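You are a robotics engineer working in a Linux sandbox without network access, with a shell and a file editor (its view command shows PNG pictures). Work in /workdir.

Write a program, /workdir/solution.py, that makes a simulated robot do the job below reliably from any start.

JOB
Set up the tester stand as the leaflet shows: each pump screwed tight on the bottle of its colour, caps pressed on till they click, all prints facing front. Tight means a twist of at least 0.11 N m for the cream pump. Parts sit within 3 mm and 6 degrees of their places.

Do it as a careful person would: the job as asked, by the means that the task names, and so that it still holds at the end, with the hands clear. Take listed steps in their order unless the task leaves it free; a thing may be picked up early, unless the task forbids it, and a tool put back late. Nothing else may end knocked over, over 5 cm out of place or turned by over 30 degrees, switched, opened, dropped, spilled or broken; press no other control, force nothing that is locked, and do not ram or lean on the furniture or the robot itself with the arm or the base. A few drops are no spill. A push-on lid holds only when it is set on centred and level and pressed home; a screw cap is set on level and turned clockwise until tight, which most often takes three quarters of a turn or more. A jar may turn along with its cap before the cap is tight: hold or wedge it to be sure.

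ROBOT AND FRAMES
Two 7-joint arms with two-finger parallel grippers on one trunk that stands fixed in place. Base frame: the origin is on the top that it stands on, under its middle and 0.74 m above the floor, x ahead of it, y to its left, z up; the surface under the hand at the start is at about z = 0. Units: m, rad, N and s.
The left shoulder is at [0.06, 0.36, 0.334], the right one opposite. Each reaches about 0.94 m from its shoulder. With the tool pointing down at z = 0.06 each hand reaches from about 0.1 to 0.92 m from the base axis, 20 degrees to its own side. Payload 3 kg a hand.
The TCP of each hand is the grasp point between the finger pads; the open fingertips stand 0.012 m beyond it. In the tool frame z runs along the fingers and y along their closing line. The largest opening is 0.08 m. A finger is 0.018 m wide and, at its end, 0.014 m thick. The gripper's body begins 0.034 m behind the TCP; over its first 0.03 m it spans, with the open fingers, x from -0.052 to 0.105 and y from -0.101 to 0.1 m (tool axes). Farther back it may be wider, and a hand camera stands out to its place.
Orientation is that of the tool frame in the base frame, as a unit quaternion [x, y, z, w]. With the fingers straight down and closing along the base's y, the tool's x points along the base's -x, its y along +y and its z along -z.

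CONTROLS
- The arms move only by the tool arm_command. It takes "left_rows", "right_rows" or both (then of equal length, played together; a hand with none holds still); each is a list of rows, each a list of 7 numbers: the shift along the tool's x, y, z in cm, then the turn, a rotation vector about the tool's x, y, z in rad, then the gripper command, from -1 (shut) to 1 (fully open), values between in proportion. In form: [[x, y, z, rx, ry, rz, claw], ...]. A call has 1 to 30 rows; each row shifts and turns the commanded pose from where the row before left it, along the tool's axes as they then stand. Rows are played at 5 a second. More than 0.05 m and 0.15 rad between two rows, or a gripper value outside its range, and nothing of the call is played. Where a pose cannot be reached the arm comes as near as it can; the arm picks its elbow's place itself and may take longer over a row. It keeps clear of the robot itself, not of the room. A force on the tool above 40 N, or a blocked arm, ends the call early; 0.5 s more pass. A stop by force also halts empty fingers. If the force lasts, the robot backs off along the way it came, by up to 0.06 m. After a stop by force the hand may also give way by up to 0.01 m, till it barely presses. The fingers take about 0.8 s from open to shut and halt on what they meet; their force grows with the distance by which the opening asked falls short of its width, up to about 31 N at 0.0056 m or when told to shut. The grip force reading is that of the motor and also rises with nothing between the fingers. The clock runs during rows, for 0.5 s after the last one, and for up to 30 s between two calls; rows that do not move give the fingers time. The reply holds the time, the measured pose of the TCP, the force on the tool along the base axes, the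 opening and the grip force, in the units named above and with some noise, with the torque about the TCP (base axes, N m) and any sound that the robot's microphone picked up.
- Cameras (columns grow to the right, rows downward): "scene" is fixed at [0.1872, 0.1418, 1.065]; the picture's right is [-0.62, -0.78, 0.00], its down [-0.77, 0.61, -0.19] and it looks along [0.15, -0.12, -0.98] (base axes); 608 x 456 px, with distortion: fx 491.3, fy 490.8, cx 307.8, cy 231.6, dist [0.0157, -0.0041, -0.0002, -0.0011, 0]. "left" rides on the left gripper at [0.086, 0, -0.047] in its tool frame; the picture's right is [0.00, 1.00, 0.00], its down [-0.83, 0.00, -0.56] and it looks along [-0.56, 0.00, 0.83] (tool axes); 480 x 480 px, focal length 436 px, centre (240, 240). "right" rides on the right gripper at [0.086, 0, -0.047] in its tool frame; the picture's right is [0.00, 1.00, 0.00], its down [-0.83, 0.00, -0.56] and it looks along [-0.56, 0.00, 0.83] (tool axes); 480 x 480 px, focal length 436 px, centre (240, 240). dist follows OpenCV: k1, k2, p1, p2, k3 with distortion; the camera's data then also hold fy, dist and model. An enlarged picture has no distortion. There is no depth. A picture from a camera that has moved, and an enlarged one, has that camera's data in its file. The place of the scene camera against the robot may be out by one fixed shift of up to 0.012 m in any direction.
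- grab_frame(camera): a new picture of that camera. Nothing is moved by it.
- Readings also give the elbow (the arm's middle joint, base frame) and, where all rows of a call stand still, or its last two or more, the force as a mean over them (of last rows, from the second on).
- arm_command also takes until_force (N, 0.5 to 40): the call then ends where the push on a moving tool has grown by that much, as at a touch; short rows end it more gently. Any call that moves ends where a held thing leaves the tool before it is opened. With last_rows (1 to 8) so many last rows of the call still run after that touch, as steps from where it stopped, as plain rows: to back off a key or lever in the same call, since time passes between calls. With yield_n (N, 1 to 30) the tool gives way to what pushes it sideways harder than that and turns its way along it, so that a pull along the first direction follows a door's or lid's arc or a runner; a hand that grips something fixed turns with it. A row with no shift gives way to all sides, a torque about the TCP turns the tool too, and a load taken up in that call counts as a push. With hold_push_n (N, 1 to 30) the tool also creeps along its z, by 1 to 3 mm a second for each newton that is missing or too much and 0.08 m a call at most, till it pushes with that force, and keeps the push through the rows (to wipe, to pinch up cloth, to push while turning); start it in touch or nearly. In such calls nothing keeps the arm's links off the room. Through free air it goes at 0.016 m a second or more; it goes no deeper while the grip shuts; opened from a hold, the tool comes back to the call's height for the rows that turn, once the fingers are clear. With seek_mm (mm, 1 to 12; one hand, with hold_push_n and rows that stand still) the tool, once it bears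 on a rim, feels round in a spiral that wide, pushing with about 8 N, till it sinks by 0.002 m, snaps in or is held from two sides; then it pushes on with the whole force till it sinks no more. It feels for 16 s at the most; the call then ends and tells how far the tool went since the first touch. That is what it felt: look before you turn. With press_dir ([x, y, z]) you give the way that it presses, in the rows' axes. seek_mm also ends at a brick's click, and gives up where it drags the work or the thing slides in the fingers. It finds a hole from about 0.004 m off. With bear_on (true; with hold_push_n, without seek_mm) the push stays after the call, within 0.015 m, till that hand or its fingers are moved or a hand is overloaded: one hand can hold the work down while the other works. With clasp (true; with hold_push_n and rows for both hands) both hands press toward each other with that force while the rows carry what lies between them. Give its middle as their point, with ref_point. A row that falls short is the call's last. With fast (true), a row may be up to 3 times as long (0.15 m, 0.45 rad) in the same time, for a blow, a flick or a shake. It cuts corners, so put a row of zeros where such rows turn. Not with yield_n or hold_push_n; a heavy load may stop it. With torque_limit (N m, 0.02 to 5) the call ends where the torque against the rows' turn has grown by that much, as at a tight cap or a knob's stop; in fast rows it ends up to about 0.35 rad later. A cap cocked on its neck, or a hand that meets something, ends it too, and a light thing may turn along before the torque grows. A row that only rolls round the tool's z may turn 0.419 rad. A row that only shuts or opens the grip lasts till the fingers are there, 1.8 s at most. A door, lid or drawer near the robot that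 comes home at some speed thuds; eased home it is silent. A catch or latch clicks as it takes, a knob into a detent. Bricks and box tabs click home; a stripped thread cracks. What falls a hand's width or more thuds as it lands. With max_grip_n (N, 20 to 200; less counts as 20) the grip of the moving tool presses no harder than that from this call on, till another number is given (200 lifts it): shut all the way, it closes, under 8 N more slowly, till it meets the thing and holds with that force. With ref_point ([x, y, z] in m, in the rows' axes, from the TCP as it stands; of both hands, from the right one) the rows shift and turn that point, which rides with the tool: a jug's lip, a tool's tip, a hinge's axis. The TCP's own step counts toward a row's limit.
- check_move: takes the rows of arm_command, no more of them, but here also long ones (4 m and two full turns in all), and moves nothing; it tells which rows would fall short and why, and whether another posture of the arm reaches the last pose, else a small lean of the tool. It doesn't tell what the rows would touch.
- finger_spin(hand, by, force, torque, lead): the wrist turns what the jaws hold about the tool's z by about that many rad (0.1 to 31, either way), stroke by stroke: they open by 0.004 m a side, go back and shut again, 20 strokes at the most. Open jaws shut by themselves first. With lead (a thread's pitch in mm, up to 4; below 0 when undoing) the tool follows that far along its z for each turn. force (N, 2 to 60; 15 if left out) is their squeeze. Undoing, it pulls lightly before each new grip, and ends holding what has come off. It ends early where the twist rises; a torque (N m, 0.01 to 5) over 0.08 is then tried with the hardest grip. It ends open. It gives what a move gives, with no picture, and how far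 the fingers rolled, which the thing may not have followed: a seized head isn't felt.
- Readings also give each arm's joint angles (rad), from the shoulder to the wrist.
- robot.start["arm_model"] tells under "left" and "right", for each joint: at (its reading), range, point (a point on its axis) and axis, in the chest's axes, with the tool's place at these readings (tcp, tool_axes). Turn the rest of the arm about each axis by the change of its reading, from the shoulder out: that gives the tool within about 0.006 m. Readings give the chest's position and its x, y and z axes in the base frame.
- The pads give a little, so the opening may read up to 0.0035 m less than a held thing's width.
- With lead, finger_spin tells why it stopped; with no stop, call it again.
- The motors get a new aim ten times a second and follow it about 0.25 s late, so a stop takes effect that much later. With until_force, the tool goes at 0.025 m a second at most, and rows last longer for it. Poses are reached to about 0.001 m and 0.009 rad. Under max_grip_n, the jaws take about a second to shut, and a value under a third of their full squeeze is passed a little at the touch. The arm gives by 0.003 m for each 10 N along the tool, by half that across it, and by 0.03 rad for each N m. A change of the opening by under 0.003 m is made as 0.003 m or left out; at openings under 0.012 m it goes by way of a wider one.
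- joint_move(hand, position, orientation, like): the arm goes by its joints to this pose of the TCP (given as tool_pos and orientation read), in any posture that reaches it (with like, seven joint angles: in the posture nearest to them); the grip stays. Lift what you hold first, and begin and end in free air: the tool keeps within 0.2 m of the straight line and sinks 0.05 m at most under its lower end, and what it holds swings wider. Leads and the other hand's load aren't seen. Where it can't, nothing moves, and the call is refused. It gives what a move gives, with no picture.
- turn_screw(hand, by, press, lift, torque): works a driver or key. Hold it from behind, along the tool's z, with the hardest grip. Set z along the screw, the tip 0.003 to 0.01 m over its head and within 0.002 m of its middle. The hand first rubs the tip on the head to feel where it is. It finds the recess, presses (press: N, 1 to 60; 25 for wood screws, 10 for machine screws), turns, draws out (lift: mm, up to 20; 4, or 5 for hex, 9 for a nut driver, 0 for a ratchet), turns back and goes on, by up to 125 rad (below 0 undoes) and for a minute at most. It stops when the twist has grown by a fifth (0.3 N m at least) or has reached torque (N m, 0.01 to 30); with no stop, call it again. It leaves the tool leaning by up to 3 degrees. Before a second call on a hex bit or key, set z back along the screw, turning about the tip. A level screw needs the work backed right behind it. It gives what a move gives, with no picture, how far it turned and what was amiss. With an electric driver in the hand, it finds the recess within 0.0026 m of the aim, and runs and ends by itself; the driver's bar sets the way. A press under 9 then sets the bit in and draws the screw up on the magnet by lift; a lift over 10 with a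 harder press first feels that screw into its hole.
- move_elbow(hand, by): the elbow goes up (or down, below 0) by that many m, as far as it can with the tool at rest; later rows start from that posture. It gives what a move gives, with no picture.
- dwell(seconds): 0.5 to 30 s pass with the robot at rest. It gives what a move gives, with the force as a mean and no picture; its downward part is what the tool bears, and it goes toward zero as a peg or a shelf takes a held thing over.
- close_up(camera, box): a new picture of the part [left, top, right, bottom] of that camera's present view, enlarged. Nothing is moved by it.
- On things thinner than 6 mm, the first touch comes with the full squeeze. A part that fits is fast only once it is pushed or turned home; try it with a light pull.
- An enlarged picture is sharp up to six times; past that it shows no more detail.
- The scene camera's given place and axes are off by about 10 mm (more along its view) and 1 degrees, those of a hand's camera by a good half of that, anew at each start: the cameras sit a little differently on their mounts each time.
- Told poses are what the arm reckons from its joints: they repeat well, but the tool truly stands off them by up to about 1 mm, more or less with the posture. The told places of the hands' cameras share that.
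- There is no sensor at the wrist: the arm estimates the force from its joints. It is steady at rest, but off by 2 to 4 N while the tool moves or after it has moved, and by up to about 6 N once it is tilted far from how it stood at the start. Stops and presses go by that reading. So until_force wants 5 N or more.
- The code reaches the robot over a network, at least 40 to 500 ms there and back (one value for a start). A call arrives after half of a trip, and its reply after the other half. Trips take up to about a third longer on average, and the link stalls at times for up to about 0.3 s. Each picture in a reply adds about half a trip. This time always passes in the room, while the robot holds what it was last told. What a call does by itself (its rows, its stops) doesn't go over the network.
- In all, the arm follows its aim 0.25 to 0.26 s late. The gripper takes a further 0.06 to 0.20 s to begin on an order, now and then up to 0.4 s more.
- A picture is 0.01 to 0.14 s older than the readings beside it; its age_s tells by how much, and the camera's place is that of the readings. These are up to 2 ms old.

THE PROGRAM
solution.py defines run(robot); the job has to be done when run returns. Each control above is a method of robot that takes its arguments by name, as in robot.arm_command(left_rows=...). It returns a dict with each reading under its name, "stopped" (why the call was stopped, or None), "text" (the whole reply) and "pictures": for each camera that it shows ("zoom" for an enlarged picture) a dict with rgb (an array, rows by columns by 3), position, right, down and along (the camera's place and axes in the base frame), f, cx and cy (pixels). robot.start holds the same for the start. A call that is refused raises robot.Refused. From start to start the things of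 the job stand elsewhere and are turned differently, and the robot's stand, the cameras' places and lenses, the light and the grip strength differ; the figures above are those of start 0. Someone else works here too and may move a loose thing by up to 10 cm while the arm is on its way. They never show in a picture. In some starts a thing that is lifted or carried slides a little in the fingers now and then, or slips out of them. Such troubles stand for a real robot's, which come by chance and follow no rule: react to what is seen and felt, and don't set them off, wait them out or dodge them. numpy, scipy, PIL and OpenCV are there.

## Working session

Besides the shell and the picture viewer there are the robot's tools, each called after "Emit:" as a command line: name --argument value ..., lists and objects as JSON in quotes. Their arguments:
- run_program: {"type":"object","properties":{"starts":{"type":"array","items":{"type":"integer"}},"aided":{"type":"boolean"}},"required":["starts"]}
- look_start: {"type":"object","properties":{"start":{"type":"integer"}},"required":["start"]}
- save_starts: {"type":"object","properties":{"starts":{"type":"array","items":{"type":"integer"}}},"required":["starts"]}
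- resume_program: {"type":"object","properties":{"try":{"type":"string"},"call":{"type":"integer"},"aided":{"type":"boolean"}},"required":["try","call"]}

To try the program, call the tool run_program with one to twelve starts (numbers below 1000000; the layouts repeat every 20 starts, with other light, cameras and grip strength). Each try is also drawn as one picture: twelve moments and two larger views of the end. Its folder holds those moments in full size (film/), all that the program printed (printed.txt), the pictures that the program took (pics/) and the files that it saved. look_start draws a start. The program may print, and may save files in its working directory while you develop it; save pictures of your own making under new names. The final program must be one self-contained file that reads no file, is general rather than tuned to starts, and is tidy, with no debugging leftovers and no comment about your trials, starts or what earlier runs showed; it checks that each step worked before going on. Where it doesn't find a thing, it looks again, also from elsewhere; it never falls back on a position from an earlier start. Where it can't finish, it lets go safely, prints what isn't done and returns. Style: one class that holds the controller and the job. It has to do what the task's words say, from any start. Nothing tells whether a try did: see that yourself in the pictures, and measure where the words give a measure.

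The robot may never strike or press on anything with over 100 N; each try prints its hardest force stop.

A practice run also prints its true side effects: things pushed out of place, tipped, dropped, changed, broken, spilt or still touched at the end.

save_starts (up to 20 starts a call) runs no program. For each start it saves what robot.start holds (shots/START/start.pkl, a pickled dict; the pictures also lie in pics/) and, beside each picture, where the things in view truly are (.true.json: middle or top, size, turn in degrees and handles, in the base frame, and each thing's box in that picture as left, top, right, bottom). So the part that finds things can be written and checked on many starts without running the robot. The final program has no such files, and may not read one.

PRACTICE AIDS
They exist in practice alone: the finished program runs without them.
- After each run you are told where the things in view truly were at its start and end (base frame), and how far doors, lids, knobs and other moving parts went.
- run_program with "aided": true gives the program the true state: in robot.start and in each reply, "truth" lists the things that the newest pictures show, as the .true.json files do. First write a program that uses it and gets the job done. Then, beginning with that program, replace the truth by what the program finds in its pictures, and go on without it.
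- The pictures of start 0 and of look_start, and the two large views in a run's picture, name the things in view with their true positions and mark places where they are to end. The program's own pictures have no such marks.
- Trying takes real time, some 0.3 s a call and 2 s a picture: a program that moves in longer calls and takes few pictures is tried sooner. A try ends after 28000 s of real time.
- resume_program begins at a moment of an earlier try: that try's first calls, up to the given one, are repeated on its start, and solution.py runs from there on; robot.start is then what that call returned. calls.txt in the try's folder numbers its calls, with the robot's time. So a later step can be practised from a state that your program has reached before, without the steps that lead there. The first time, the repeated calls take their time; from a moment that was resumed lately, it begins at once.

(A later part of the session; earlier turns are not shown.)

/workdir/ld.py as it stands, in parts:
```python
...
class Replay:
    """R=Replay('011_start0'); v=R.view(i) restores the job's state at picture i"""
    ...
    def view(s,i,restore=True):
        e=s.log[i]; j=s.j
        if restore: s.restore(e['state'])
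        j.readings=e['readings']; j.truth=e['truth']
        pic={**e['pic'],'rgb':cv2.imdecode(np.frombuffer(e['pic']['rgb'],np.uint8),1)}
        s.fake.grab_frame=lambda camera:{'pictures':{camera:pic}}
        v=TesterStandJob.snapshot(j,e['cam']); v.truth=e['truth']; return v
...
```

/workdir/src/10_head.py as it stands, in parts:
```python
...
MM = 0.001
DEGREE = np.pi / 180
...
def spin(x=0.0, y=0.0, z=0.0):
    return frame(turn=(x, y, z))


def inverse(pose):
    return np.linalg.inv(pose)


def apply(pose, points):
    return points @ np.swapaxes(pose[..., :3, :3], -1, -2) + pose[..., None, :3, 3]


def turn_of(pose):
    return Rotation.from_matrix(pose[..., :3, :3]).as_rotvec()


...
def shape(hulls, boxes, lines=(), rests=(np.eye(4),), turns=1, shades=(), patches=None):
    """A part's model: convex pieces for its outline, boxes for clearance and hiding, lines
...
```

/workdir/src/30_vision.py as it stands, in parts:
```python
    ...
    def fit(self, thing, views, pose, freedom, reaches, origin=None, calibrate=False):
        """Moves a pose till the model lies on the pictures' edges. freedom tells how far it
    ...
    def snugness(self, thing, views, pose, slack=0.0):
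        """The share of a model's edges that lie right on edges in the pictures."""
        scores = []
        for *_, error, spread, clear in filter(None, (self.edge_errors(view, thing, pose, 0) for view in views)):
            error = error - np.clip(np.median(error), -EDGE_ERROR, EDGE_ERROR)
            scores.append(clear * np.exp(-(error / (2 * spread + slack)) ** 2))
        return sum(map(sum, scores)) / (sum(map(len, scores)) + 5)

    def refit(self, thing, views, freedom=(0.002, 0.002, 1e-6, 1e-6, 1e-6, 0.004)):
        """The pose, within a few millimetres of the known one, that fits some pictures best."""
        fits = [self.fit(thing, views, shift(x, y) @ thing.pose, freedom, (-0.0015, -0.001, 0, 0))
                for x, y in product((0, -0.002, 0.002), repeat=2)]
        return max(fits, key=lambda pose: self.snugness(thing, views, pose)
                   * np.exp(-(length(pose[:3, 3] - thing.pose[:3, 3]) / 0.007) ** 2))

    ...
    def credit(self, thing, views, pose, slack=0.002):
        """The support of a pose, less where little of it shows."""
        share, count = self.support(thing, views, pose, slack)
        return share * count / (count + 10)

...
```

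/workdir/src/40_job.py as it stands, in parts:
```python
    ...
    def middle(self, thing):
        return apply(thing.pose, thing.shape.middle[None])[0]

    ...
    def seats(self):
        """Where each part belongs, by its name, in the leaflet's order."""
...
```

```bash
cd /workdir; tail -c +29001 src/40_job.py; cat dev.py r_full.py
```

```text
import pickle, time, traceback, sys
np.set_printoptions(precision=4, suppress=True, linewidth=170)
TRUE_NAME = {"bottle": "hand cream bottle", "pump": "cream pump", "cap": "dust cap", "block": "price block",
             "card": "poster card", "rack": "pump rack", "rest": "card rest"}
TRUE_MID = {"bottle": .0475, "pump": -.01, "cap": .0145, "block": .013, "card": .09, "rack": .037, "rest": .016}
class Dev(TesterStandJob):
    def __init__(self, robot):
        super().__init__(robot); self.log = []; self.calls = []; self.n = 0; self.truth = []; self.t0 = time.time(); self.cpu = time.process_time()
    def say(self, *a):
        print(f"[{self.n} {self.readings['time']:.0f}s]", *a); self.note(*a)
    def note(self, *a):
        print(f"[{self.n} {self.readings['time']:.0f}s p{len(self.log)}]", *a, file=open("notes.txt", "a"))
    def back_out(self):
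        self.note("SETBACK", sys.exc_info()[1]); super().back_out()
    def call(self, control, **k):
        try:
            return super().call(control, **k)
        except self.robot.Refused as e:
            self.calls.append(dict(n=self.n, control=control, hand=k.get("hand"), by="REFUSED", k=k, before=self.posture(self.arms[k.get("hand", "left")]), p=len(self.log), state=self.state(), reply={a: b for a, b in self.readings.items() if a not in ("pictures", "truth", "text", "arm_model")}))
            self.note("REFUSED", control, str(e)[:200]); raise
    def heard_reply(self, control, k, reply):
        self.n += 1; self.reply = reply
        hand = k.get("hand") or next((h for h in HANDS if f"{h}_rows" in k), None)
        if hand and "time" in reply:
            by = "<".join(f.name for f in traceback.extract_stack()[::-1] if f.name not in ("heard_reply", "f", "call", "play"))[:45]
            self.calls.append(dict(n=self.n, control=control, hand=hand, by=by, k=k, before=self.posture(self.arms[hand]), p=len(self.log), reply={a: b for a, b in reply.items() if a not in ("pictures", "truth", "text")}))
            print(self.n, f"{reply['time']:.0f}s p{len(self.log)}", hand[0], control[:5], by, reply[f"{hand}_tool_pos"], "F", reply[f"{hand}_contact_force"], "w", reply[f"{hand}_gripper_width"], (reply["stopped"] or "")[:90], reply.get("heard") or "", file=open("moves.txt", "a"))
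        if reply.get("stopped") and not ("until_force" in k and "as much as was asked" in reply["stopped"]):
            (self.note if control == "finger_spin" or "seek_mm" in k else self.say)("STOP", control, reply["stopped"][:130])
        if "seek_mm" in k: self.note("SEEK", reply["stopped"], {a: b for a, b in reply.items() if not a.startswith(("left", "right", "chest")) and a not in ("pictures", "truth", "text", "stopped")})
        if reply.get("heard"): (self.note if reply["heard"] == "snap" else self.say)("heard", reply["heard"])
        if control == "grab_frame": self.truth = reply.get("truth") or []
    def snapshot(self, camera):
        v = super().snapshot(camera); pic = self.reply["pictures"][camera]
        self.log.append(dict(n=self.n, cam=camera, by=sys._getframe(1).f_code.co_name + "<" + sys._getframe(2).f_code.co_name,
            pic={**pic, "rgb": cv2.imencode(".png", np.asarray(pic["rgb"]))[1].tobytes()}, truth=self.truth,
            readings={k: x for k, x in self.readings.items() if k not in ("pictures", "text", "truth", "arm_model")}, state=self.state()))
        v.truth = self.truth
        return v
    def measure_load(self, arm, base):
        firm = arm.firm_grasp; th = arm.load
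        seen = super().measure_load(arm, base); d = inverse(firm) @ arm.grasp
        self.note("   load", len(self.log) - 1, th.name, "SLID" if firm is not arm.firm_grasp else "", (d[:3, 3] / MM).round(1), (turn_of(d) / DEGREE).round(1), self.err(th), "base", ((seen - base.pose)[:2, 3] / MM).round(1))
        return seen
    def attempt(self, action):
        ok = super().attempt(action); th = getattr(action, "args", [None])[0]
        (self.note if ok else self.say)("done" if ok else "FAILED", getattr(action, "func", action).__name__, *([th.name, self.active.hand, self.err(th)] if th else [[t.name for t in self.missing()]]))
        return ok
    def state(self):
        return dict(mount=dict(self.mount), table=dict(self.table_colour),
                    things={k: (t.pose, t.placed, t.front) for k, t in self.things.items()},
                    arms={h: (a.load and a.load.name, a.grasp, a.opening) for h, a in self.arms.items()})
    def err(self, thing, truth=None):
        c = [t for t in (self.truth if truth is None else truth) if t["name"] == TRUE_NAME.get(thing.kind)]
        if not c or thing.pose is None: return ""
        mid = (thing.pose @ shift(z=TRUE_MID[thing.kind]))[:3, 3]
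        t = min(c, key=lambda t: length(mid - t["centre"]))
        dy = (yaw_of(thing.pose) / DEGREE - t["yaw"] + 180) % 360 - 180
        return f"err {np.round((mid - t['centre']) / MM, 1)}" + (f" yaw {dy:.1f}" if thing.kind in ("bottle", "block", "card", "rack", "rest") else "") + f" tilt {tilt_of(thing.pose) / DEGREE:.1f}/{t['tilt']}"
    def save(self):
        pickle.dump(dict(log=self.log, calls=self.calls, end=self.state(), start={k: v for k, v in self.robot.start.items() if k != "pictures"} | {"pictures": {"scene": {"position": self.robot.start["pictures"]["scene"]["position"]}}}), open("log.pkl", "wb"))
        self.say(f"real {time.time() - self.t0:.0f}s cpu {time.process_time() - self.cpu:.0f}s pictures {len(self.log)}")
class Spy:
    def __init__(self, robot): self.r = robot; self.start = robot.start; self.Refused = robot.Refused; self.job = None
    def __getattr__(self, name):
        def f(**k):
            reply = getattr(self.r, name)(**k); self.job.heard_reply(name, k, reply); return reply
        return f
def make(robot, cls=Dev):
    spy = Spy(robot); spy.job = cls(spy); return spy.job
def run(robot):
    j = make(robot)
    try:
        j.say("LEFT", j.work())
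    except Exception:
        traceback.print_exc(file=sys.stdout)
    finally:
        j.save()
```

```bash
cd /workdir; sed -n 50,108p src/20_robot.py; cat ld.py; cat t6.py t7.py t13.py rv.py
```

```text
        balls = [(0, shoulder * [1, 1, z], 0.072) for z in (0.25, 0.45, 0.68)]
        balls += [(0, shoulder * [1, 1, 0] - [back_by, 0, -0.01], 0.09) for back_by in (0.015, 0.07)]
        balls += [(1, shoulder + axes[1] * side, 0.07) for side in (-0.06, 0.06)]
        balls += [(2, shoulder + (upper - shoulder) * part, 0.062) for part in (0.3, 0.55, 0.8)]
        balls += [(3, elbow + axes[3] * side, 0.062) for side in (-0.055, 0.055)]
        balls += [(4, wrist + back * way, 0.062) for way in (0.3, 0.23)]
        balls += [(5, wrist + back * way + bulge * out, 0.045)
                  for way, out in ((0.17, 0.04), (0.115, 0.07), (0.06, 0.08), (0, 0.08))]
        balls += [(6, wrist + bulge * 0.01, 0.058)]
        balls += [(6, flange + up * way, 0.05) for way in (0.1, 0.145)]
        return Record(hand=hand, zero=np.array(model["at"]), limits=np.array(model["range"]),
                      points=points, axes=axes, tool=tool, base=shoulder * [1, 1, 0],
                      links=np.array([ball[0] for ball in balls]),
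                      centres=np.array([ball[1] for ball in balls]),
                      radii=np.array([ball[2] for ball in balls]) + 0.015,
                      opening=OPEN, load=None, grasp=None, firm_grasp=None, held_width=0.0, park=None,
                      above=None, visited=[], shunned=[])

    @staticmethod
    def link_poses(arm, postures):
        """How each link has moved since the start."""
        poses = [np.broadcast_to(np.eye(4), postures.shape[:-1] + (4, 4))]
        for point, axis, angles in zip(arm.points, arm.axes, np.moveaxis(postures - arm.zero, -1, 0)):
            joint = poses[0].copy()
            joint[..., :3, :3] = about(axis, angles)
            joint[..., :3, 3] = point - joint[..., :3, :3] @ point
            poses.append(poses[-1] @ joint)
        return np.stack(poses, -3)

    def tool_at(self, arm, postures):
        return self.link_poses(arm, postures)[..., 7, :, :] @ arm.tool

    @staticmethod
    def postures_for(arm, pose):
        """The postures that reach a tool pose, for many angles of the last joint."""
        axes, points = arm.axes, arm.points
        last = np.arange(*arm.limits[6], 0.04) - arm.zero[6]
        whole, back = pose[:3, :3] @ arm.tool[:3, :3].T, about(axes[6], -last)
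        turn = whole @ back
        offset = turned(whole, points[6] - back @ points[6] - arm.tool[:3, 3]) + pose[:3, 3]
        span = length(turn @ points[4] + offset - points[0])
        fore, upper = points[4] - points[3], points[0] - points[3]
        cosine = (fore @ fore + upper @ upper - span ** 2) / (2 * length(fore) * length(upper))
        shoulder = turned(undone(turn), points[0] - offset) - points[4]
        middle, found = arm.limits.mean(1), []
        for elbow_sign, wrist_sign in product((1, -1), repeat=2):
            bend = angle_about(axes[3], fore, upper) + elbow_sign * np.arccos(np.clip(cosine, -1, 1))
            elbow = about(axes[3], bend)
            *wrist, exists = two_angles(axes[4], axes[5], shoulder,
                                        turned(undone(elbow), upper) - fore, wrist_sign)
            rest = turn @ undone(elbow @ about(axes[4], wrist[0]) @ about(axes[5], wrist[1]))
            for sign in (1, -1):
                *swing, _ = two_angles(axes[0], axes[1], axes[2], rest @ axes[2], sign)
                twist = undone(about(axes[0], swing[0]) @ about(axes[1], swing[1])) @ rest
                angles = [*swing, angle_about(axes[2], axes[1], twist @ axes[1]), bend, *wrist, last]
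                postures = (np.stack(angles, -1) + arm.zero - middle + np.pi) % (2 * np.pi) - np.pi + middle
                inside = (postures > arm.limits[:, 0] + 0.08) & (postures < arm.limits[:, 1] - 0.08)
                found.append(postures[exists & (abs(cosine) < 0.985) & inside.all(1)])
        return np.concatenate(found)
import pickle,time,lg,glob,json,sys
exec(''.join(open(f).read() for f in sorted(glob.glob('src/[1-8]*.py'))))
np.set_printoptions(precision=4,suppress=True,linewidth=170)
class Fake:
    class Refused(Exception): pass
    def __init__(s,start): s.start=start
    def grab_frame(s,camera): return {'pictures':{camera:s.start['pictures'][camera]}}
def job(s): return TesterStandJob(Fake(pickle.load(open(f'shots/{s}/start.pkl','rb'))))
def show(j,v,things=None,sc=1,poses=None):
    im=cv2.resize(np.clip(v.raw,0,255).astype(np.uint8),None,fx=sc,fy=sc,interpolation=cv2.INTER_CUBIC)
    for k,th in enumerate(things or j.things.values()):
        pose=th.pose if poses is None else poses[k]
        if pose is None or not th.colour: continue
        for P,col in((j.outline(v,th,pose)[0],(255,0,0)),(j.inner_lines(v,th,pose)[0],(0,80,255))):
            for u in (j.project(v,P)[0]+.5)*sc-.5: cv2.circle(im,(int(u[0]*16),int(u[1]*16)),12,col,-1,cv2.LINE_AA,4)
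    return im
exec(open('dev.py').read())
class Replay:
    """R=Replay('011_start0'); v=R.view(i) restores the job's state at picture i"""
    def __init__(s,run):
        s.d=pickle.load(open(f'runs/{run}/log.pkl','rb')); s.log=s.d['log']; s.fake=Fake(s.d['start']); s.j=Dev(s.fake); s.j.readings=s.log[0]['readings']
    def restore(s,st):
        j=s.j; j.mount=dict(st['mount']); j.table_colour=dict(st['table'])
        for k,(p,pl,fr) in st['things'].items():
            if k in j.things: t=j.things[k]; t.pose,t.placed,t.front=p,pl,fr
        for h,(l,g,o) in st['arms'].items(): a=j.arms[h]; a.load,a.grasp,a.opening=j.things[l] if l else None,g,o; a.firm_grasp=g
    def view(s,i,restore=True):
        e=s.log[i]; j=s.j
        if restore: s.restore(e['state'])
        j.readings=e['readings']; j.truth=e['truth']
        pic={**e['pic'],'rgb':cv2.imdecode(np.frombuffer(e['pic']['rgb'],np.uint8),1)}
        s.fake.grab_frame=lambda camera:{'pictures':{camera:pic}}
        v=TesterStandJob.snapshot(j,e['cam']); v.truth=e['truth']; return v
    def index(s): return ' '.join(f"{i}:{e['n']}{e['cam'][0]}:{e['by']}" for i,e in enumerate(s.log))
# offline planning on the true layouts
from ld import *
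import re
def layout(s):
    j=job(s); T={}
    for f in glob.glob(f'shots/{s}/**/*.true.json',recursive=True):
        d=json.load(open(f)); d=d if isinstance(d,list) else d.get('things',d)
        for t in d: T.setdefault((t['name'],*np.round(t['centre'],2)),t)
    lf=[t for t in T.values() if t['name']=='leaflet'][0]
    j.find_stand=None
    if lf['yaw']>-60: P=frame((.395,-.17,0) if lf['centre'][0]>.59 else (.3246,-.0993,0),(0,0,-45*DEGREE))
    else: P=frame((.36,{0:.1}.get(s,min((.1,-.1,-.2,.2,0),key=lambda y:abs(y-lf['centre'][1]))),0),(0,0,-QUARTER))
    j.leaf=apply(inverse(P),np.array([lf['centre']]))[0]; j.stand.pose=P; j.furnish(); j.floor=0
    for t in T.values():
        kind={v:k for k,v in TRUE_NAME.items()}.get(t['name'])
        if not kind: continue
        pose=frame(np.array(t['centre'])-[0,0,TRUE_MID[kind]],(0,0,t['yaw']*DEGREE))
        if kind in('bottle','cap','block','rest','rack'): pose[2,3]=0
        c=[x for x in j.things.values() if x.kind==kind and x.pose is None]
        if c: c[0].pose=pose
    return j
if __name__=='__main__':
  for s in map(int,sys.argv[1:]):
    j=layout(s); out=[]; t0=time.time()
    j.readings=dict(j.readings)
    for a in j.arms.values(): j.readings[f'{a.hand}_joint angles']=j.parking(a)*[0.3,1,1,1,1,1,1]
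    B=j.things['block']; later={th.name:seat for _,(f,th,seat,*r) in j.steps() if th.kind in('bottle','pump','cap')}
    on=j.onward(B,j.stand.pose@shift(0,-.054,.012)@BLOCK_LEAN,j.stand); out.append(str((j.leaf[:2]/MM).round()))
    if B.pose is not None and not j.can_plan(B,on,later):
        spots=list(islice((p for p in j.free_spots(B) if j.can_plan(B,on,{**later,'block':p})),5))
        try:
            arm,g,way=j.plan(B,lambda a,g:next(filter(None,(j.access(a,B,p,g,.008) for p in spots)),None),(0,-30,30,-50,50))
            out.append(f"STAGE({len(spots)}) {arm.hand[0]} x{g[0,3]/MM:.0f} p{np.arccos(-g[2,2])/DEGREE:.0f} skew{yaw_of(way.turn)/DEGREE:.0f} slant{way.rise[2]!=np.linalg.norm(way.rise)} c{way.cost:.0f}"); B.pose=spots[0]
        except NoWay: out.append('NOSTAGE')
    for name,(f,th,seat,*rest) in j.steps():
        if th.pose is None: out.append('?'); th.pose=seat; continue
        try:
            if f==j.tighten:
                arm,q,low,arc=j.plan_strokes(th,seat); out.append(f'{arm.hand[0]}{arc:.1f}' if arc<2.29 else '')
            else:
                e=rest[1] if len(rest)>1 else np.eye(4)
                arm,g,way=j.plan(th,j.onward(th,seat@e,rest[0])); w2=j.way_in(arm,th,g,seat@e,rest[0])
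                out.append(f"{th.kind[:3]}:{arm.hand[0]}{np.arccos(-g[2,2])/DEGREE:.0f}°{way.cost:.0f}+{w2.cost:.0f}"+(f'x{g[0,3]/MM:.0f}' if th.kind=='card' else '')); j.active=arm
        except Setback as e: out.append('FAIL '+th.kind)
        th.pose=seat; th.placed=True
    print(s,f'{time.time()-t0:.0f}s',' '.join(out))
from t6 import *
def who(j,C,Rr,skip):
    best=(1,None,None)
    for t in j.things.values():
        if t.pose is None or any(t is x for x in skip): continue
        g=j.room_gaps(C,Rr,[x for x in j.things.values() if x is not t])
        if g.min()<best[0]: a=np.unravel_index(g.argmin(),g.shape); best=(g.min(),t.name,int(a[0]),int(a[1]))
    return (float(round(best[0]/MM,1)),*best[1:])
if __name__=='__main__':
  for s,target in eval(sys.argv[1]):
    j=layout(s)
    for name,(f,th,seat,*rest) in j.steps():
        if th.name==target: break
        th.pose=seat
    loc=inverse(j.stand.pose)@th.pose; print(s,target,'at',loc[:3,3],round(yaw_of(loc)/DEGREE),'base',th.pose[:2,3])
    k=HANDLING[th.kind]; hold=[j.things[HOLDERS[th.kind][0]]] if th.kind in HOLDERS else []
    try: arm,g,way=j.plan(th,j.onward(th,seat,rest[0])); print('   OK',arm.hand,g[0,3],np.arccos(-g[2,2])/DEGREE,way.cost,way.top); continue
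    except NoWay: pass
    res=[]
    for (x,h,yaw),p,a in product(k.grips,(0,15,-15,30,-30,45,-45),range(0,360,15 if th.shape.round else 360)):
        g=shift(x*MM,0,h*MM+.002)@pointing(yaw*DEGREE,p*DEGREE); hand=j.hand_balls(j.grip_width(th,g)+.01)
        line=np.array([shift(z=z)@th.pose@spin(z=a*DEGREE)@g for z in np.linspace(.16,0,9)])
        w=who(j,apply(line,hand[:,:3]),hand[:,3],[th,*hold]); res.append((w,x,yaw,p,a,(hand[w[3]]/MM).round().tolist(),line))
    for r in sorted(res,key=lambda r:-r[0][0])[:3]:
        o=[]
        for arm in j.arms.values():
            Q=j.postures_for(arm,r[-1][-1])
            if len(Q): gq=j.clearance(arm,Q,j.hand_balls(OPEN)[-5:-1],[th],j.parking(j.other(arm))); q=Q[gq.argmax()]; C,Rr=j.arm_balls(arm,q[None],j.hand_balls(OPEN)[-5:-1]); o.append((round(gq.max()/MM),who(j,C[:,10:],Rr[10:],[th])))
        print('   ',r[:-1],o)
# seat checks on the logged let_go pictures, and card confirms
from ld import *
for run in sys.argv[1:]:
    R=Replay(run); j=R.j; out=[]
    for i,e in enumerate(R.log[:-1]):
        if e['by'].startswith('let_go') and R.log[i+1]['by'].startswith('let_go') and 'reloc' not in e['by']:
            views=[R.view(i),R.view(i+1)]
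            if e['by'].endswith('tighten'):
                name=min((f'{c} pump' for c in COLOURS),key=lambda n:length((j.things[n].pose-j.tool(j.arms[e['cam']]))[:2,3])); up=0
            else: name=[l for k in (i-2,i-1) for l,g,o in R.log[k]['state']['arms'].values() if l][-1]; up=HANDLING[j.things[name].kind].rests_at
            th=j.things[name]; seat=j.seats()[name]@shift(z=up); th.pose=seat
            p=j.refit(th,views,(.002,.002,1e-6,1e-6,1e-6,.03)); d=inverse(seat)@p
            q=j.fit(th,views,p,(.002,.002,.002,.02,.02,.03),(-.002,-.001,0,0)); d2=inverse(seat)@q; mid=apply(d2,th.shape.middle[None])[0]-th.shape.middle
            th.pose=seat
            print(run[4:],i,name,'level',(d[:2,3]/MM).round(1),f'{yaw_of(d)/DEGREE:.1f} sn {j.snugness(th,views,p,.0003):.2f} cr {j.credit(th,views,p):.2f}','| free',(mid/MM).round(1),(turn_of(d2)/DEGREE).round(1),f'{j.snugness(th,views,q,.0003):.2f}','| seat-truth',j.err(th,views[1].truth)[3:])
# rv.py RUN ncols scale idx..   (overlay = the state just after that picture was used)
from ld import *
R=Replay(sys.argv[1])
if len(sys.argv)<3: print(R.index()); sys.exit()
ims=[]; idx=[int(i)%len(R.log) for i in sys.argv[4:]]
for i in idx:
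    v=R.view(i); nxt=R.log[i+1]['state'] if i+1<len(R.log) else R.d['end']
    held=[a.load for a in R.j.arms.values() if a.load]; R.restore(nxt)
    for a in R.j.arms.values():
        if a.load and a.load in held: a.load.pose=R.j.tool(a)@inverse(a.grasp)
        elif a.load: a.load.pose=R.log[i]['state']['things'][a.load.name][0]
    ims.append(show(R.j,v))
lg.mont(ims,'pics/a.png',int(sys.argv[2]),float(sys.argv[3]),[f"{i} n{R.log[i]['n']} {R.log[i]['by']}" for i in idx])
```

```bash
cd /workdir; ls runs/016_start0; grep -n -i "refus" runs/016_start*/calls.txt | head -20; grep -n REFUSED runs/016_start*/notes.txt runs/016_start*/printed.txt | cut -c1-330 | head -40; sed -n 100,106p runs/016_start0/calls.txt
```

```text
calls.txt
film
film.png
log.pkl
notes.txt
pics
printed.txt
solution.py
runs/016_start0/notes.txt:8:[253 442s p100] REFUSED joint_move it found no way there; nothing moved
runs/016_start0/notes.txt:9:[254 444s p100] REFUSED joint_move it found no way there; nothing moved
runs/016_start0/notes.txt:10:[255 446s p100] REFUSED joint_move it found no way there; nothing moved
runs/016_start0/notes.txt:12:[266 463s p105] REFUSED joint_move it found no way there; nothing moved
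runs/016_start0/notes.txt:13:[267 465s p105] REFUSED joint_move it found no way there; nothing moved
runs/016_start0/notes.txt:14:[268 466s p105] REFUSED joint_move it found no way there; nothing moved
runs/016_start0/notes.txt:16:[279 482s p110] REFUSED joint_move it found no way there; nothing moved
runs/016_start0/notes.txt:17:[280 484s p110] REFUSED joint_move it found no way there; nothing moved
runs/016_start0/notes.txt:18:[281 485s p110] REFUSED joint_move it found no way there; nothing moved
runs/016_start0/notes.txt:20:[292 502s p115] REFUSED joint_move it found no way there; nothing moved
runs/016_start0/notes.txt:21:[293 503s p115] REFUSED joint_move it found no way there; nothing moved
runs/016_start0/notes.txt:22:[294 504s p115] REFUSED joint_move it found no way there; nothing moved
runs/016_start4/notes.txt:41:[448 894s p86] REFUSED joint_move it found no way there; nothing moved
runs/016_start4/notes.txt:42:[449 898s p86] REFUSED joint_move it found no way there; nothing moved
runs/016_start4/notes.txt:43:[449 898s p86] REFUSED joint_move it found no way there; nothing moved
runs/016_start4/notes.txt:45:[449 898s p86] REFUSED joint_move it found no way there; nothing moved
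runs/016_start4/notes.txt:46:[449 898s p86] REFUSED joint_move it found no way there; nothing moved
runs/016_start4/notes.txt:65:[638 1224s p146] REFUSED joint_move it found no way there; nothing moved
runs/016_start4/notes.txt:66:[639 1229s p146] REFUSED joint_move it found no way there; nothing moved
runs/016_start4/notes.txt:67:[643 1237s p147] REFUSED joint_move it found no way there; nothing moved
runs/016_start5/notes.txt:27:[330 784s p69] REFUSED joint_move it found no way there; nothing moved
runs/016_start5/notes.txt:28:[330 784s p69] REFUSED joint_move it found no way there; nothing moved
runs/016_start5/notes.txt:33:[376 860s p75] REFUSED joint_move it found no way there; nothing moved
runs/016_start5/notes.txt:34:[376 860s p75] REFUSED joint_move it found no way there; nothing moved
runs/016_start5/notes.txt:39:[422 931s p81] REFUSED joint_move it found no way there; nothing moved
runs/016_start5/notes.txt:40:[422 931s p81] REFUSED joint_move it found no way there; nothing moved
runs/016_start7/notes.txt:43:[497 884s p99] REFUSED joint_move it found no way there; nothing moved
runs/016_start7/notes.txt:44:[498 890s p99] REFUSED joint_move it found no way there; nothing moved
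runs/016_start7/notes.txt:45:[498 890s p99] REFUSED joint_move it found no way there; nothing moved
runs/016_start7/notes.txt:47:[498 890s p99] REFUSED joint_move it found no way there; nothing moved
runs/016_start7/notes.txt:48:[498 890s p99] REFUSED joint_move it found no way there; nothing moved
runs/016_start9/notes.txt:1:[40 59s p16] REFUSED joint_move it found no way there; nothing moved
runs/016_start9/notes.txt:4:[82 121s p32] REFUSED joint_move it found no way there; nothing moved
runs/016_start9/notes.txt:11:[150 260s p48] REFUSED joint_move it found no way there; nothing moved
runs/016_start0/printed.txt:3:[253 442s] REFUSED joint_move it found no way there; nothing moved
runs/016_start0/printed.txt:4:[254 444s] REFUSED joint_move it found no way there; nothing moved
runs/016_start0/printed.txt:5:[255 446s] REFUSED joint_move it found no way there; nothing moved
runs/016_start0/printed.txt:7:[266 463s] REFUSED joint_move it found no way there; nothing moved
runs/016_start0/printed.txt:8:[267 465s] REFUSED joint_move it found no way there; nothing moved
runs/016_start0/printed.txt:9:[268 466s] REFUSED joint_move it found no way there; nothing moved
100 157.7 s grab_frame
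101 161.7 s joint_move
102 161.8 s grab_frame
103 164.5 s joint_move
104 164.6 s grab_frame
105 169.4 s joint_move
106 171.3 s joint_move
```

```bash
cd /workdir; cat > t14.py <<'E'
# card lean after letting go
from ld import *
for run in sys.argv[1:]:
    R=Replay(run); j=R.j
    for i,e in enumerate(R.log[:-1]):
        if e['by'].startswith('let_go') and R.log[i+1]['by'].startswith('let_go') and 'install' in e['by']:
            name=[l for k in (i-2,i-1) for l,g,o in R.log[k]['state']['arms'].values() if l][-1]
            if name!='card': continue
            views=[R.view(i),R.view(i+1),R.view(i+2)]
            th=j.things['card']; seat=j.seats()['card']; th.pose=seat
            tr=[t for t in views[1].truth if t['name']=='poster card']
            print(run,i,'truth',tr and ((apply(inverse(seat),np.array([tr[0]['centre']]))[0]/MM).round(1),tr[0]['tilt']))
            for vs in (views[:1],views[1:2],views[:2],views[2:],views):
                seen=j.refit(j.stand,vs[:1])@inverse(j.stand.pose)@seat
                fits=[j.fit(th,vs,seen@spin(x=a*DEGREE),(.002,.0003,1e-6,.02,1e-6,.002),(-.002,-.0015,-.001,0,0),seen) for a in(-2.5,-1.2,0,1.2,2.5)]
                sn=[j.snugness(th,vs,p,.0003) for p in fits]; p=fits[np.argmax(sn)]; d=inverse(seen)@p
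                print('    ',len(vs),'stand',((seen-seat)[:2,3]/MM).round(1),'mid',(apply(d,th.shape.middle[None])[0]/MM).round(1),(turn_of(d)/DEGREE).round(1),np.round(sn,2),round(j.credit(th,vs,p),2))
E
python t14.py 015_start2 016_start3 016_start4 016_start7
```

```text
015_start2 113 truth (array([-0. ,  1.5, 90. ]), 1)
     1 stand [-0.8 -0.5] mid [ 0.3  1.5 90. ] [-1. -0.  0.] [0.59 0.92 0.29 0.65 0.55] 0.87
     1 stand [-0.4 -0.2] mid [-0.3  1.  90. ] [-1.1 -0.   0. ] [0.52 0.9  0.79 0.59 0.55] 0.86
     2 stand [-0.8 -0.5] mid [-0.5  1.4 90. ] [-1.1 -0.   0. ] [0.38 0.94 0.66 0.52 0.47] 0.92
     1 stand [-0.1  0.7] mid [-0.8  1.9 90. ] [-1.2  0.  -0. ] [0.87 0.88 0.87 0.87 0.63] 0.81
     3 stand [-0.8 -0.5] mid [-1.4  1.5 90. ] [-1.1  0.  -0. ] [0.5  0.89 0.42 0.57 0.52] 0.92
016_start3 107 truth (array([-0. , -1.1, 90. ]), 1)
     1 stand [-0.6  0.2] mid [-2.  -1.6 90. ] [ 0.8 -0.  -0.1] [0.31 0.33 0.85 0.86 0.31] 0.81
     1 stand [-1.2  0.1] mid [ 2.1 -1.2 90. ] [1.4 0.  0. ] [0.3  0.51 0.55 0.66 0.4 ] 0.54
     2 stand [-0.6  0.2] mid [-3.4 -1.5 90. ] [ 0.8 -0.  -0. ] [0.34 0.44 0.88 0.88 0.38] 0.9
     1 stand [ 0.3 -0.7] mid [ 0.6 -1.6 90. ] [1.  0.  0.1] [0.44 0.45 0.93 0.93 0.64] 0.88
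     3 stand [-0.6  0.2] mid [ 1.7 -1.4 90. ] [0.9 0.  0. ] [0.37 0.47 0.89 0.89 0.53] 0.94
016_start4 97 truth (array([ 0.1, -2.2, 90. ]), 1)
     1 stand [ 0.4 -0. ] mid [ 0.2 -1.4 90. ] [ 0.8 -0.  -0. ] [0.5  0.48 0.43 0.95 0.46] 0.91
     1 stand [-0.  -0.3] mid [ 0.4 -0.9 90. ] [0.8 0.  0.1] [0.62 0.48 0.84 0.91 0.35] 0.86
     2 stand [ 0.4 -0. ] mid [ 0.2 -1.4 90. ] [ 0.8 -0.  -0. ] [0.57 0.49 0.95 0.95 0.43] 0.93
     1 stand [-0.3 -2.3] mid [-0.4 -1.2 90. ] [ 0.8 -0.  -0.1] [0.4  0.81 0.81 0.87 0.87] 0.52
     3 stand [ 0.4 -0. ] mid [-0.5 -1.5 90. ] [ 1.1 -0.  -0.2] [0.48 0.46 0.6  0.75 0.43] 0.66
016_start4 106 truth (array([ 0.8,  2.7, 90. ]), 2)
     1 stand [-0.6 -1.3] mid [ 0.   3.6 89.9] [-2.3  0.  -0. ] [0.92 0.12 0.13 0.27 0.19] 0.87
     1 stand [-0.9 -1.7] mid [ 0.3  3.3 89.9] [-2.4 -0.   0.1] [0.89 0.66 0.41 0.32 0.36] 0.82
     2 stand [-0.6 -1.3] mid [ 0.8  3.  89.9] [-2.6  0.  -0.1] [0.91 0.42 0.29 0.28 0.3 ] 0.88
     1 stand [ 0.4 -0.4] mid [ 0.6  3.4 89.9] [-2.2 -0.   0.1] [0.93 0.93 0.48 0.6  0.27] 0.88
     3 stand [-0.6 -1.3] mid [ 1.2  3.4 89.9] [-2.3  0.  -0.1] [0.87 0.52 0.5  0.28 0.36] 0.91
016_start4 117 truth (array([-0.6,  2.7, 90. ]), 2)
     1 stand [-0.8 -1.7] mid [ 0.2  3.6 89.9] [-2.4  0.  -0. ] [0.88 0.46 0.58 0.44 0.52] 0.76
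     1 stand [-1.  -1.3] mid [-0.1  3.4 89.9] [-2.4  0.  -0.1] [0.85 0.7  0.52 0.34 0.28] 0.83
     2 stand [-0.8 -1.7] mid [-0.4  3.5 89.9] [-2.4  0.  -0. ] [0.9  0.86 0.54 0.41 0.42] 0.86
     1 stand [ 0.1 -0.5] mid [-0.4  3.5 89.9] [-2.3 -0.   0. ] [0.93 0.93 0.47 0.53 0.28] 0.89
     3 stand [-0.8 -1.7] mid [-0.1  3.6 89.9] [-2.4  0.  -0.1] [0.87 0.43 0.58 0.34 0.4 ] 0.88
016_start4 128 truth (array([ 0.8, -4.3, 90. ]), 2)
     1 stand [-0.7 -1.3] mid [-0.3 -3.4 89.9] [2.4 0.  0. ] [0.45 0.65 0.48 0.53 0.92] 0.86
     1 stand [-0.9 -2.2] mid [-0.1 -2.9 89.9] [2.4 0.  0. ] [0.56 0.44 0.53 0.8  0.91] 0.9
     2 stand [-0.7 -1.3] mid [ 0.4 -3.5 89.9] [ 2.4 -0.  -0. ] [0.57 0.48 0.51 0.54 0.92] 0.93
     1 stand [ 0.2 -0.6] mid [ 0.8 -3.6 89.9] [2.4 0.  0. ] [0.41 0.53 0.55 0.53 0.91] 0.89
     3 stand [-0.7 -1.3] mid [ 1.3 -3.4 89.9] [ 2.4 -0.  -0.1] [0.5  0.52 0.5  0.9  0.9 ] 0.96
016_start7 110 truth []
     1 stand [-0.1  0.4] mid [ 0.3 -0.4 90. ] [ 0.2  0.  -0. ] [0.53 0.61 0.88 0.33 0.33] 0.84
     1 stand [-0.  -0.1] mid [ 0.   0.2 90. ] [-0.1 -0.  -0. ] [0.61 0.69 0.9  0.42 0.28] 0.89
     2 stand [-0.1  0.4] mid [ 0.  -0.1 90. ] [ 0.1 -0.   0.2] [0.59 0.65 0.75 0.36 0.3 ] 0.68
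     1 stand [ 0.2 -0.2] mid [ 0.5 -0.2 90. ] [ 0.1 -0.   0. ] [0.53 0.58 0.93 0.93 0.69] 0.89
     3 stand [-0.1  0.4] mid [ 0.8 -0.  90. ] [0.2 0.  0.2] [0.57 0.56 0.81 0.48 0.44] 0.78
```

```bash
cd /workdir; sed -n 36,70p runs/016_start4/notes.txt | grep -v REFUSED | cut -c1-220; grep -h "load.*card" runs/016_start[37]/notes.txt
```

```text
[416 836s p82]    load 81 cap 3  [-0.2 -0.  -0. ] [-0. -0. -0.] err [0.2 0.2 0.3] tilt 0.7/1 base [-0.1  1.5]
[419 842s p82] STOP arm_command stopped in row 3 (right hand): it sank and bears again, or is held from two sides; the commanded pose is now the measured one
[419 842s p82] SEEK time: 852.6 | left_tool_pos: [0.2213, 0.3593, 0.5469] | left_orientation: [0.0, 1.0, 0.001, 0.0] | left_contact_force: [-0.7, 1.3, 2.0] | left_mean force: [-0.69, 1.27, 2.02] | left_torque: [-0.1, -0.
[438 872s p84] heard snap
[439 875s p84] done install cap 3 right err [ 0.5  1.2 -1.5] tilt 0.0/0
[449 898s p86] SETBACK the right arm's move was refused: it found no way there; nothing moved
[455 907s p87]    load 86 block  [0.3 0.4 0.1] [-0.  0. -0.] err [-0.3  0.2  0.1] yaw 0.2 tilt 19.7/20 base [-0.4 -0.7]
[457 911s p88]    load 87 block  [0.3 0.3 0.1] [-0.  0. -0.] err [ 0.2  0.4 -0.1] yaw 0.2 tilt 20.2/20 base [ 0.1 -0.2]
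[466 922s p90] done install block right err [0.1 0.8 0. ] yaw 0.2 tilt 0.0/0
[486 955s p95]    load 94 card SLID [ 0.3 -0.2  0.5] [ 0.1  0.1 -0. ] err [-0.2  1.   0.8] yaw 0.4 tilt 0.2/0 base [ 0.2 -0.4]
[489 959s p97]    load 96 card SLID [-0.3 -0.1 -0.8] [0.  0.2 0. ] err [ 0.4  0.5 -1. ] yaw 0.5 tilt 0.1/0 base [0.4 0. ]
[500 974s p100] SETBACK the card does not sit in its place
[517 1006s p104]    load 103 card SLID [-2.3  0.1  1.3] [-0.1  0.2  0.1] err [-1.4 -0.  -0.2] yaw 0.4 tilt 0.5/0 base [-1.4 -1.7]
[520 1010s p106]    load 105 card SLID [0.6 0.1 0.3] [ 0.2 -0.  -0.1] err [-0.7 -0.6 -0.7] yaw -0.1 tilt 0.3/0 base [-0.9 -1.3]
[525 1018s p106] SEEK time: 1036.1 | left_tool_pos: [0.4421, -0.1268, 0.18] | left_orientation: [0.39, 0.921, -0.007, 0.0] | left_contact_force: [-3.3, 3.4, 10.2] | left_mean force: [-0.05, 1.38, 8.24] | left_torque: [-0
[532 1043s p109] SETBACK the card does not sit in its place
[548 1070s p113]    load 112 card SLID [-4.7  0.   3.1] [ 0.1 -0.1  0. ] err [-0.4 -0.6 -0.3] yaw 0.1 tilt 0.2/0 base [-0.9 -1.9]
[555 1082s p115]    load 114 card SLID [0.2 0.1 0.3] [ 0. -0.  0.] err [-0.7 -0.7 -0.6] yaw 0.1 tilt 0.1/0 base [-1.2 -1.6]
[558 1086s p117]    load 116 card SLID [ 0.4  0.1 -0.3] [-0.1 -0.1  0. ] err [-0.9 -1.1 -0.3] yaw 0.1 tilt 0.4/0 base [-0.8 -1.6]
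[569 1102s p120] SETBACK the card does not sit in its place
[585 1129s p124]    load 123 card SLID [-4.   0.2  2.8] [-0. -0.  0.] err [-0.7 -0.3 -0.8] yaw 0.1 tilt 0.4/0 base [-1.1 -1.8]
[592 1143s p126]    load 125 card SLID [-0.   0.   0.1] [-0.   0.  -0.1] err [-0.8 -0.6 -0.4] yaw 0.0 tilt 0.4/1 base [-1.2 -2. ]
[595 1147s p128]    load 127 card SLID [ 0.5  0.2 -0.4] [ 0.2 -0.1  0. ] err [-0.1 -0.8 -1.1] yaw 0.1 tilt 0.1/0 base [-0.8 -1.4]
[605 1162s p131] SETBACK the card does not sit in its place
[666 1281s p155] SETBACK the card was not found
[666 1281s p155] FAILED install card right 
[666 1281s p155] LEFT ['the card in its slot']
[544 986s p105]    load 104 card SLID [-0.7  0.1  0.6] [ 0.  -0.   0.1] err [-0.6 -0.   0.3] yaw 0.3 tilt 0.1/0 base [-0.2  0.1]
[547 990s p107]    load 106 card SLID [ 0.1 -0.3 -1.1] [ 0.  -0.  -0.1] err [ 0.2  0.5 -0.9] yaw 0.2 tilt 0.5/1 base [0.1 0.3]
[538 948s p108]    load 107 card SLID [-0.1  0.6 -0.2] [-0.1  0.2  0.1]  base [-0.3  0.3]
[541 951s p110]    load 109 card SLID [ 0.2 -0.4 -0.5] [-0.  -0.  -0.1]  base [0.1 0.3]
```

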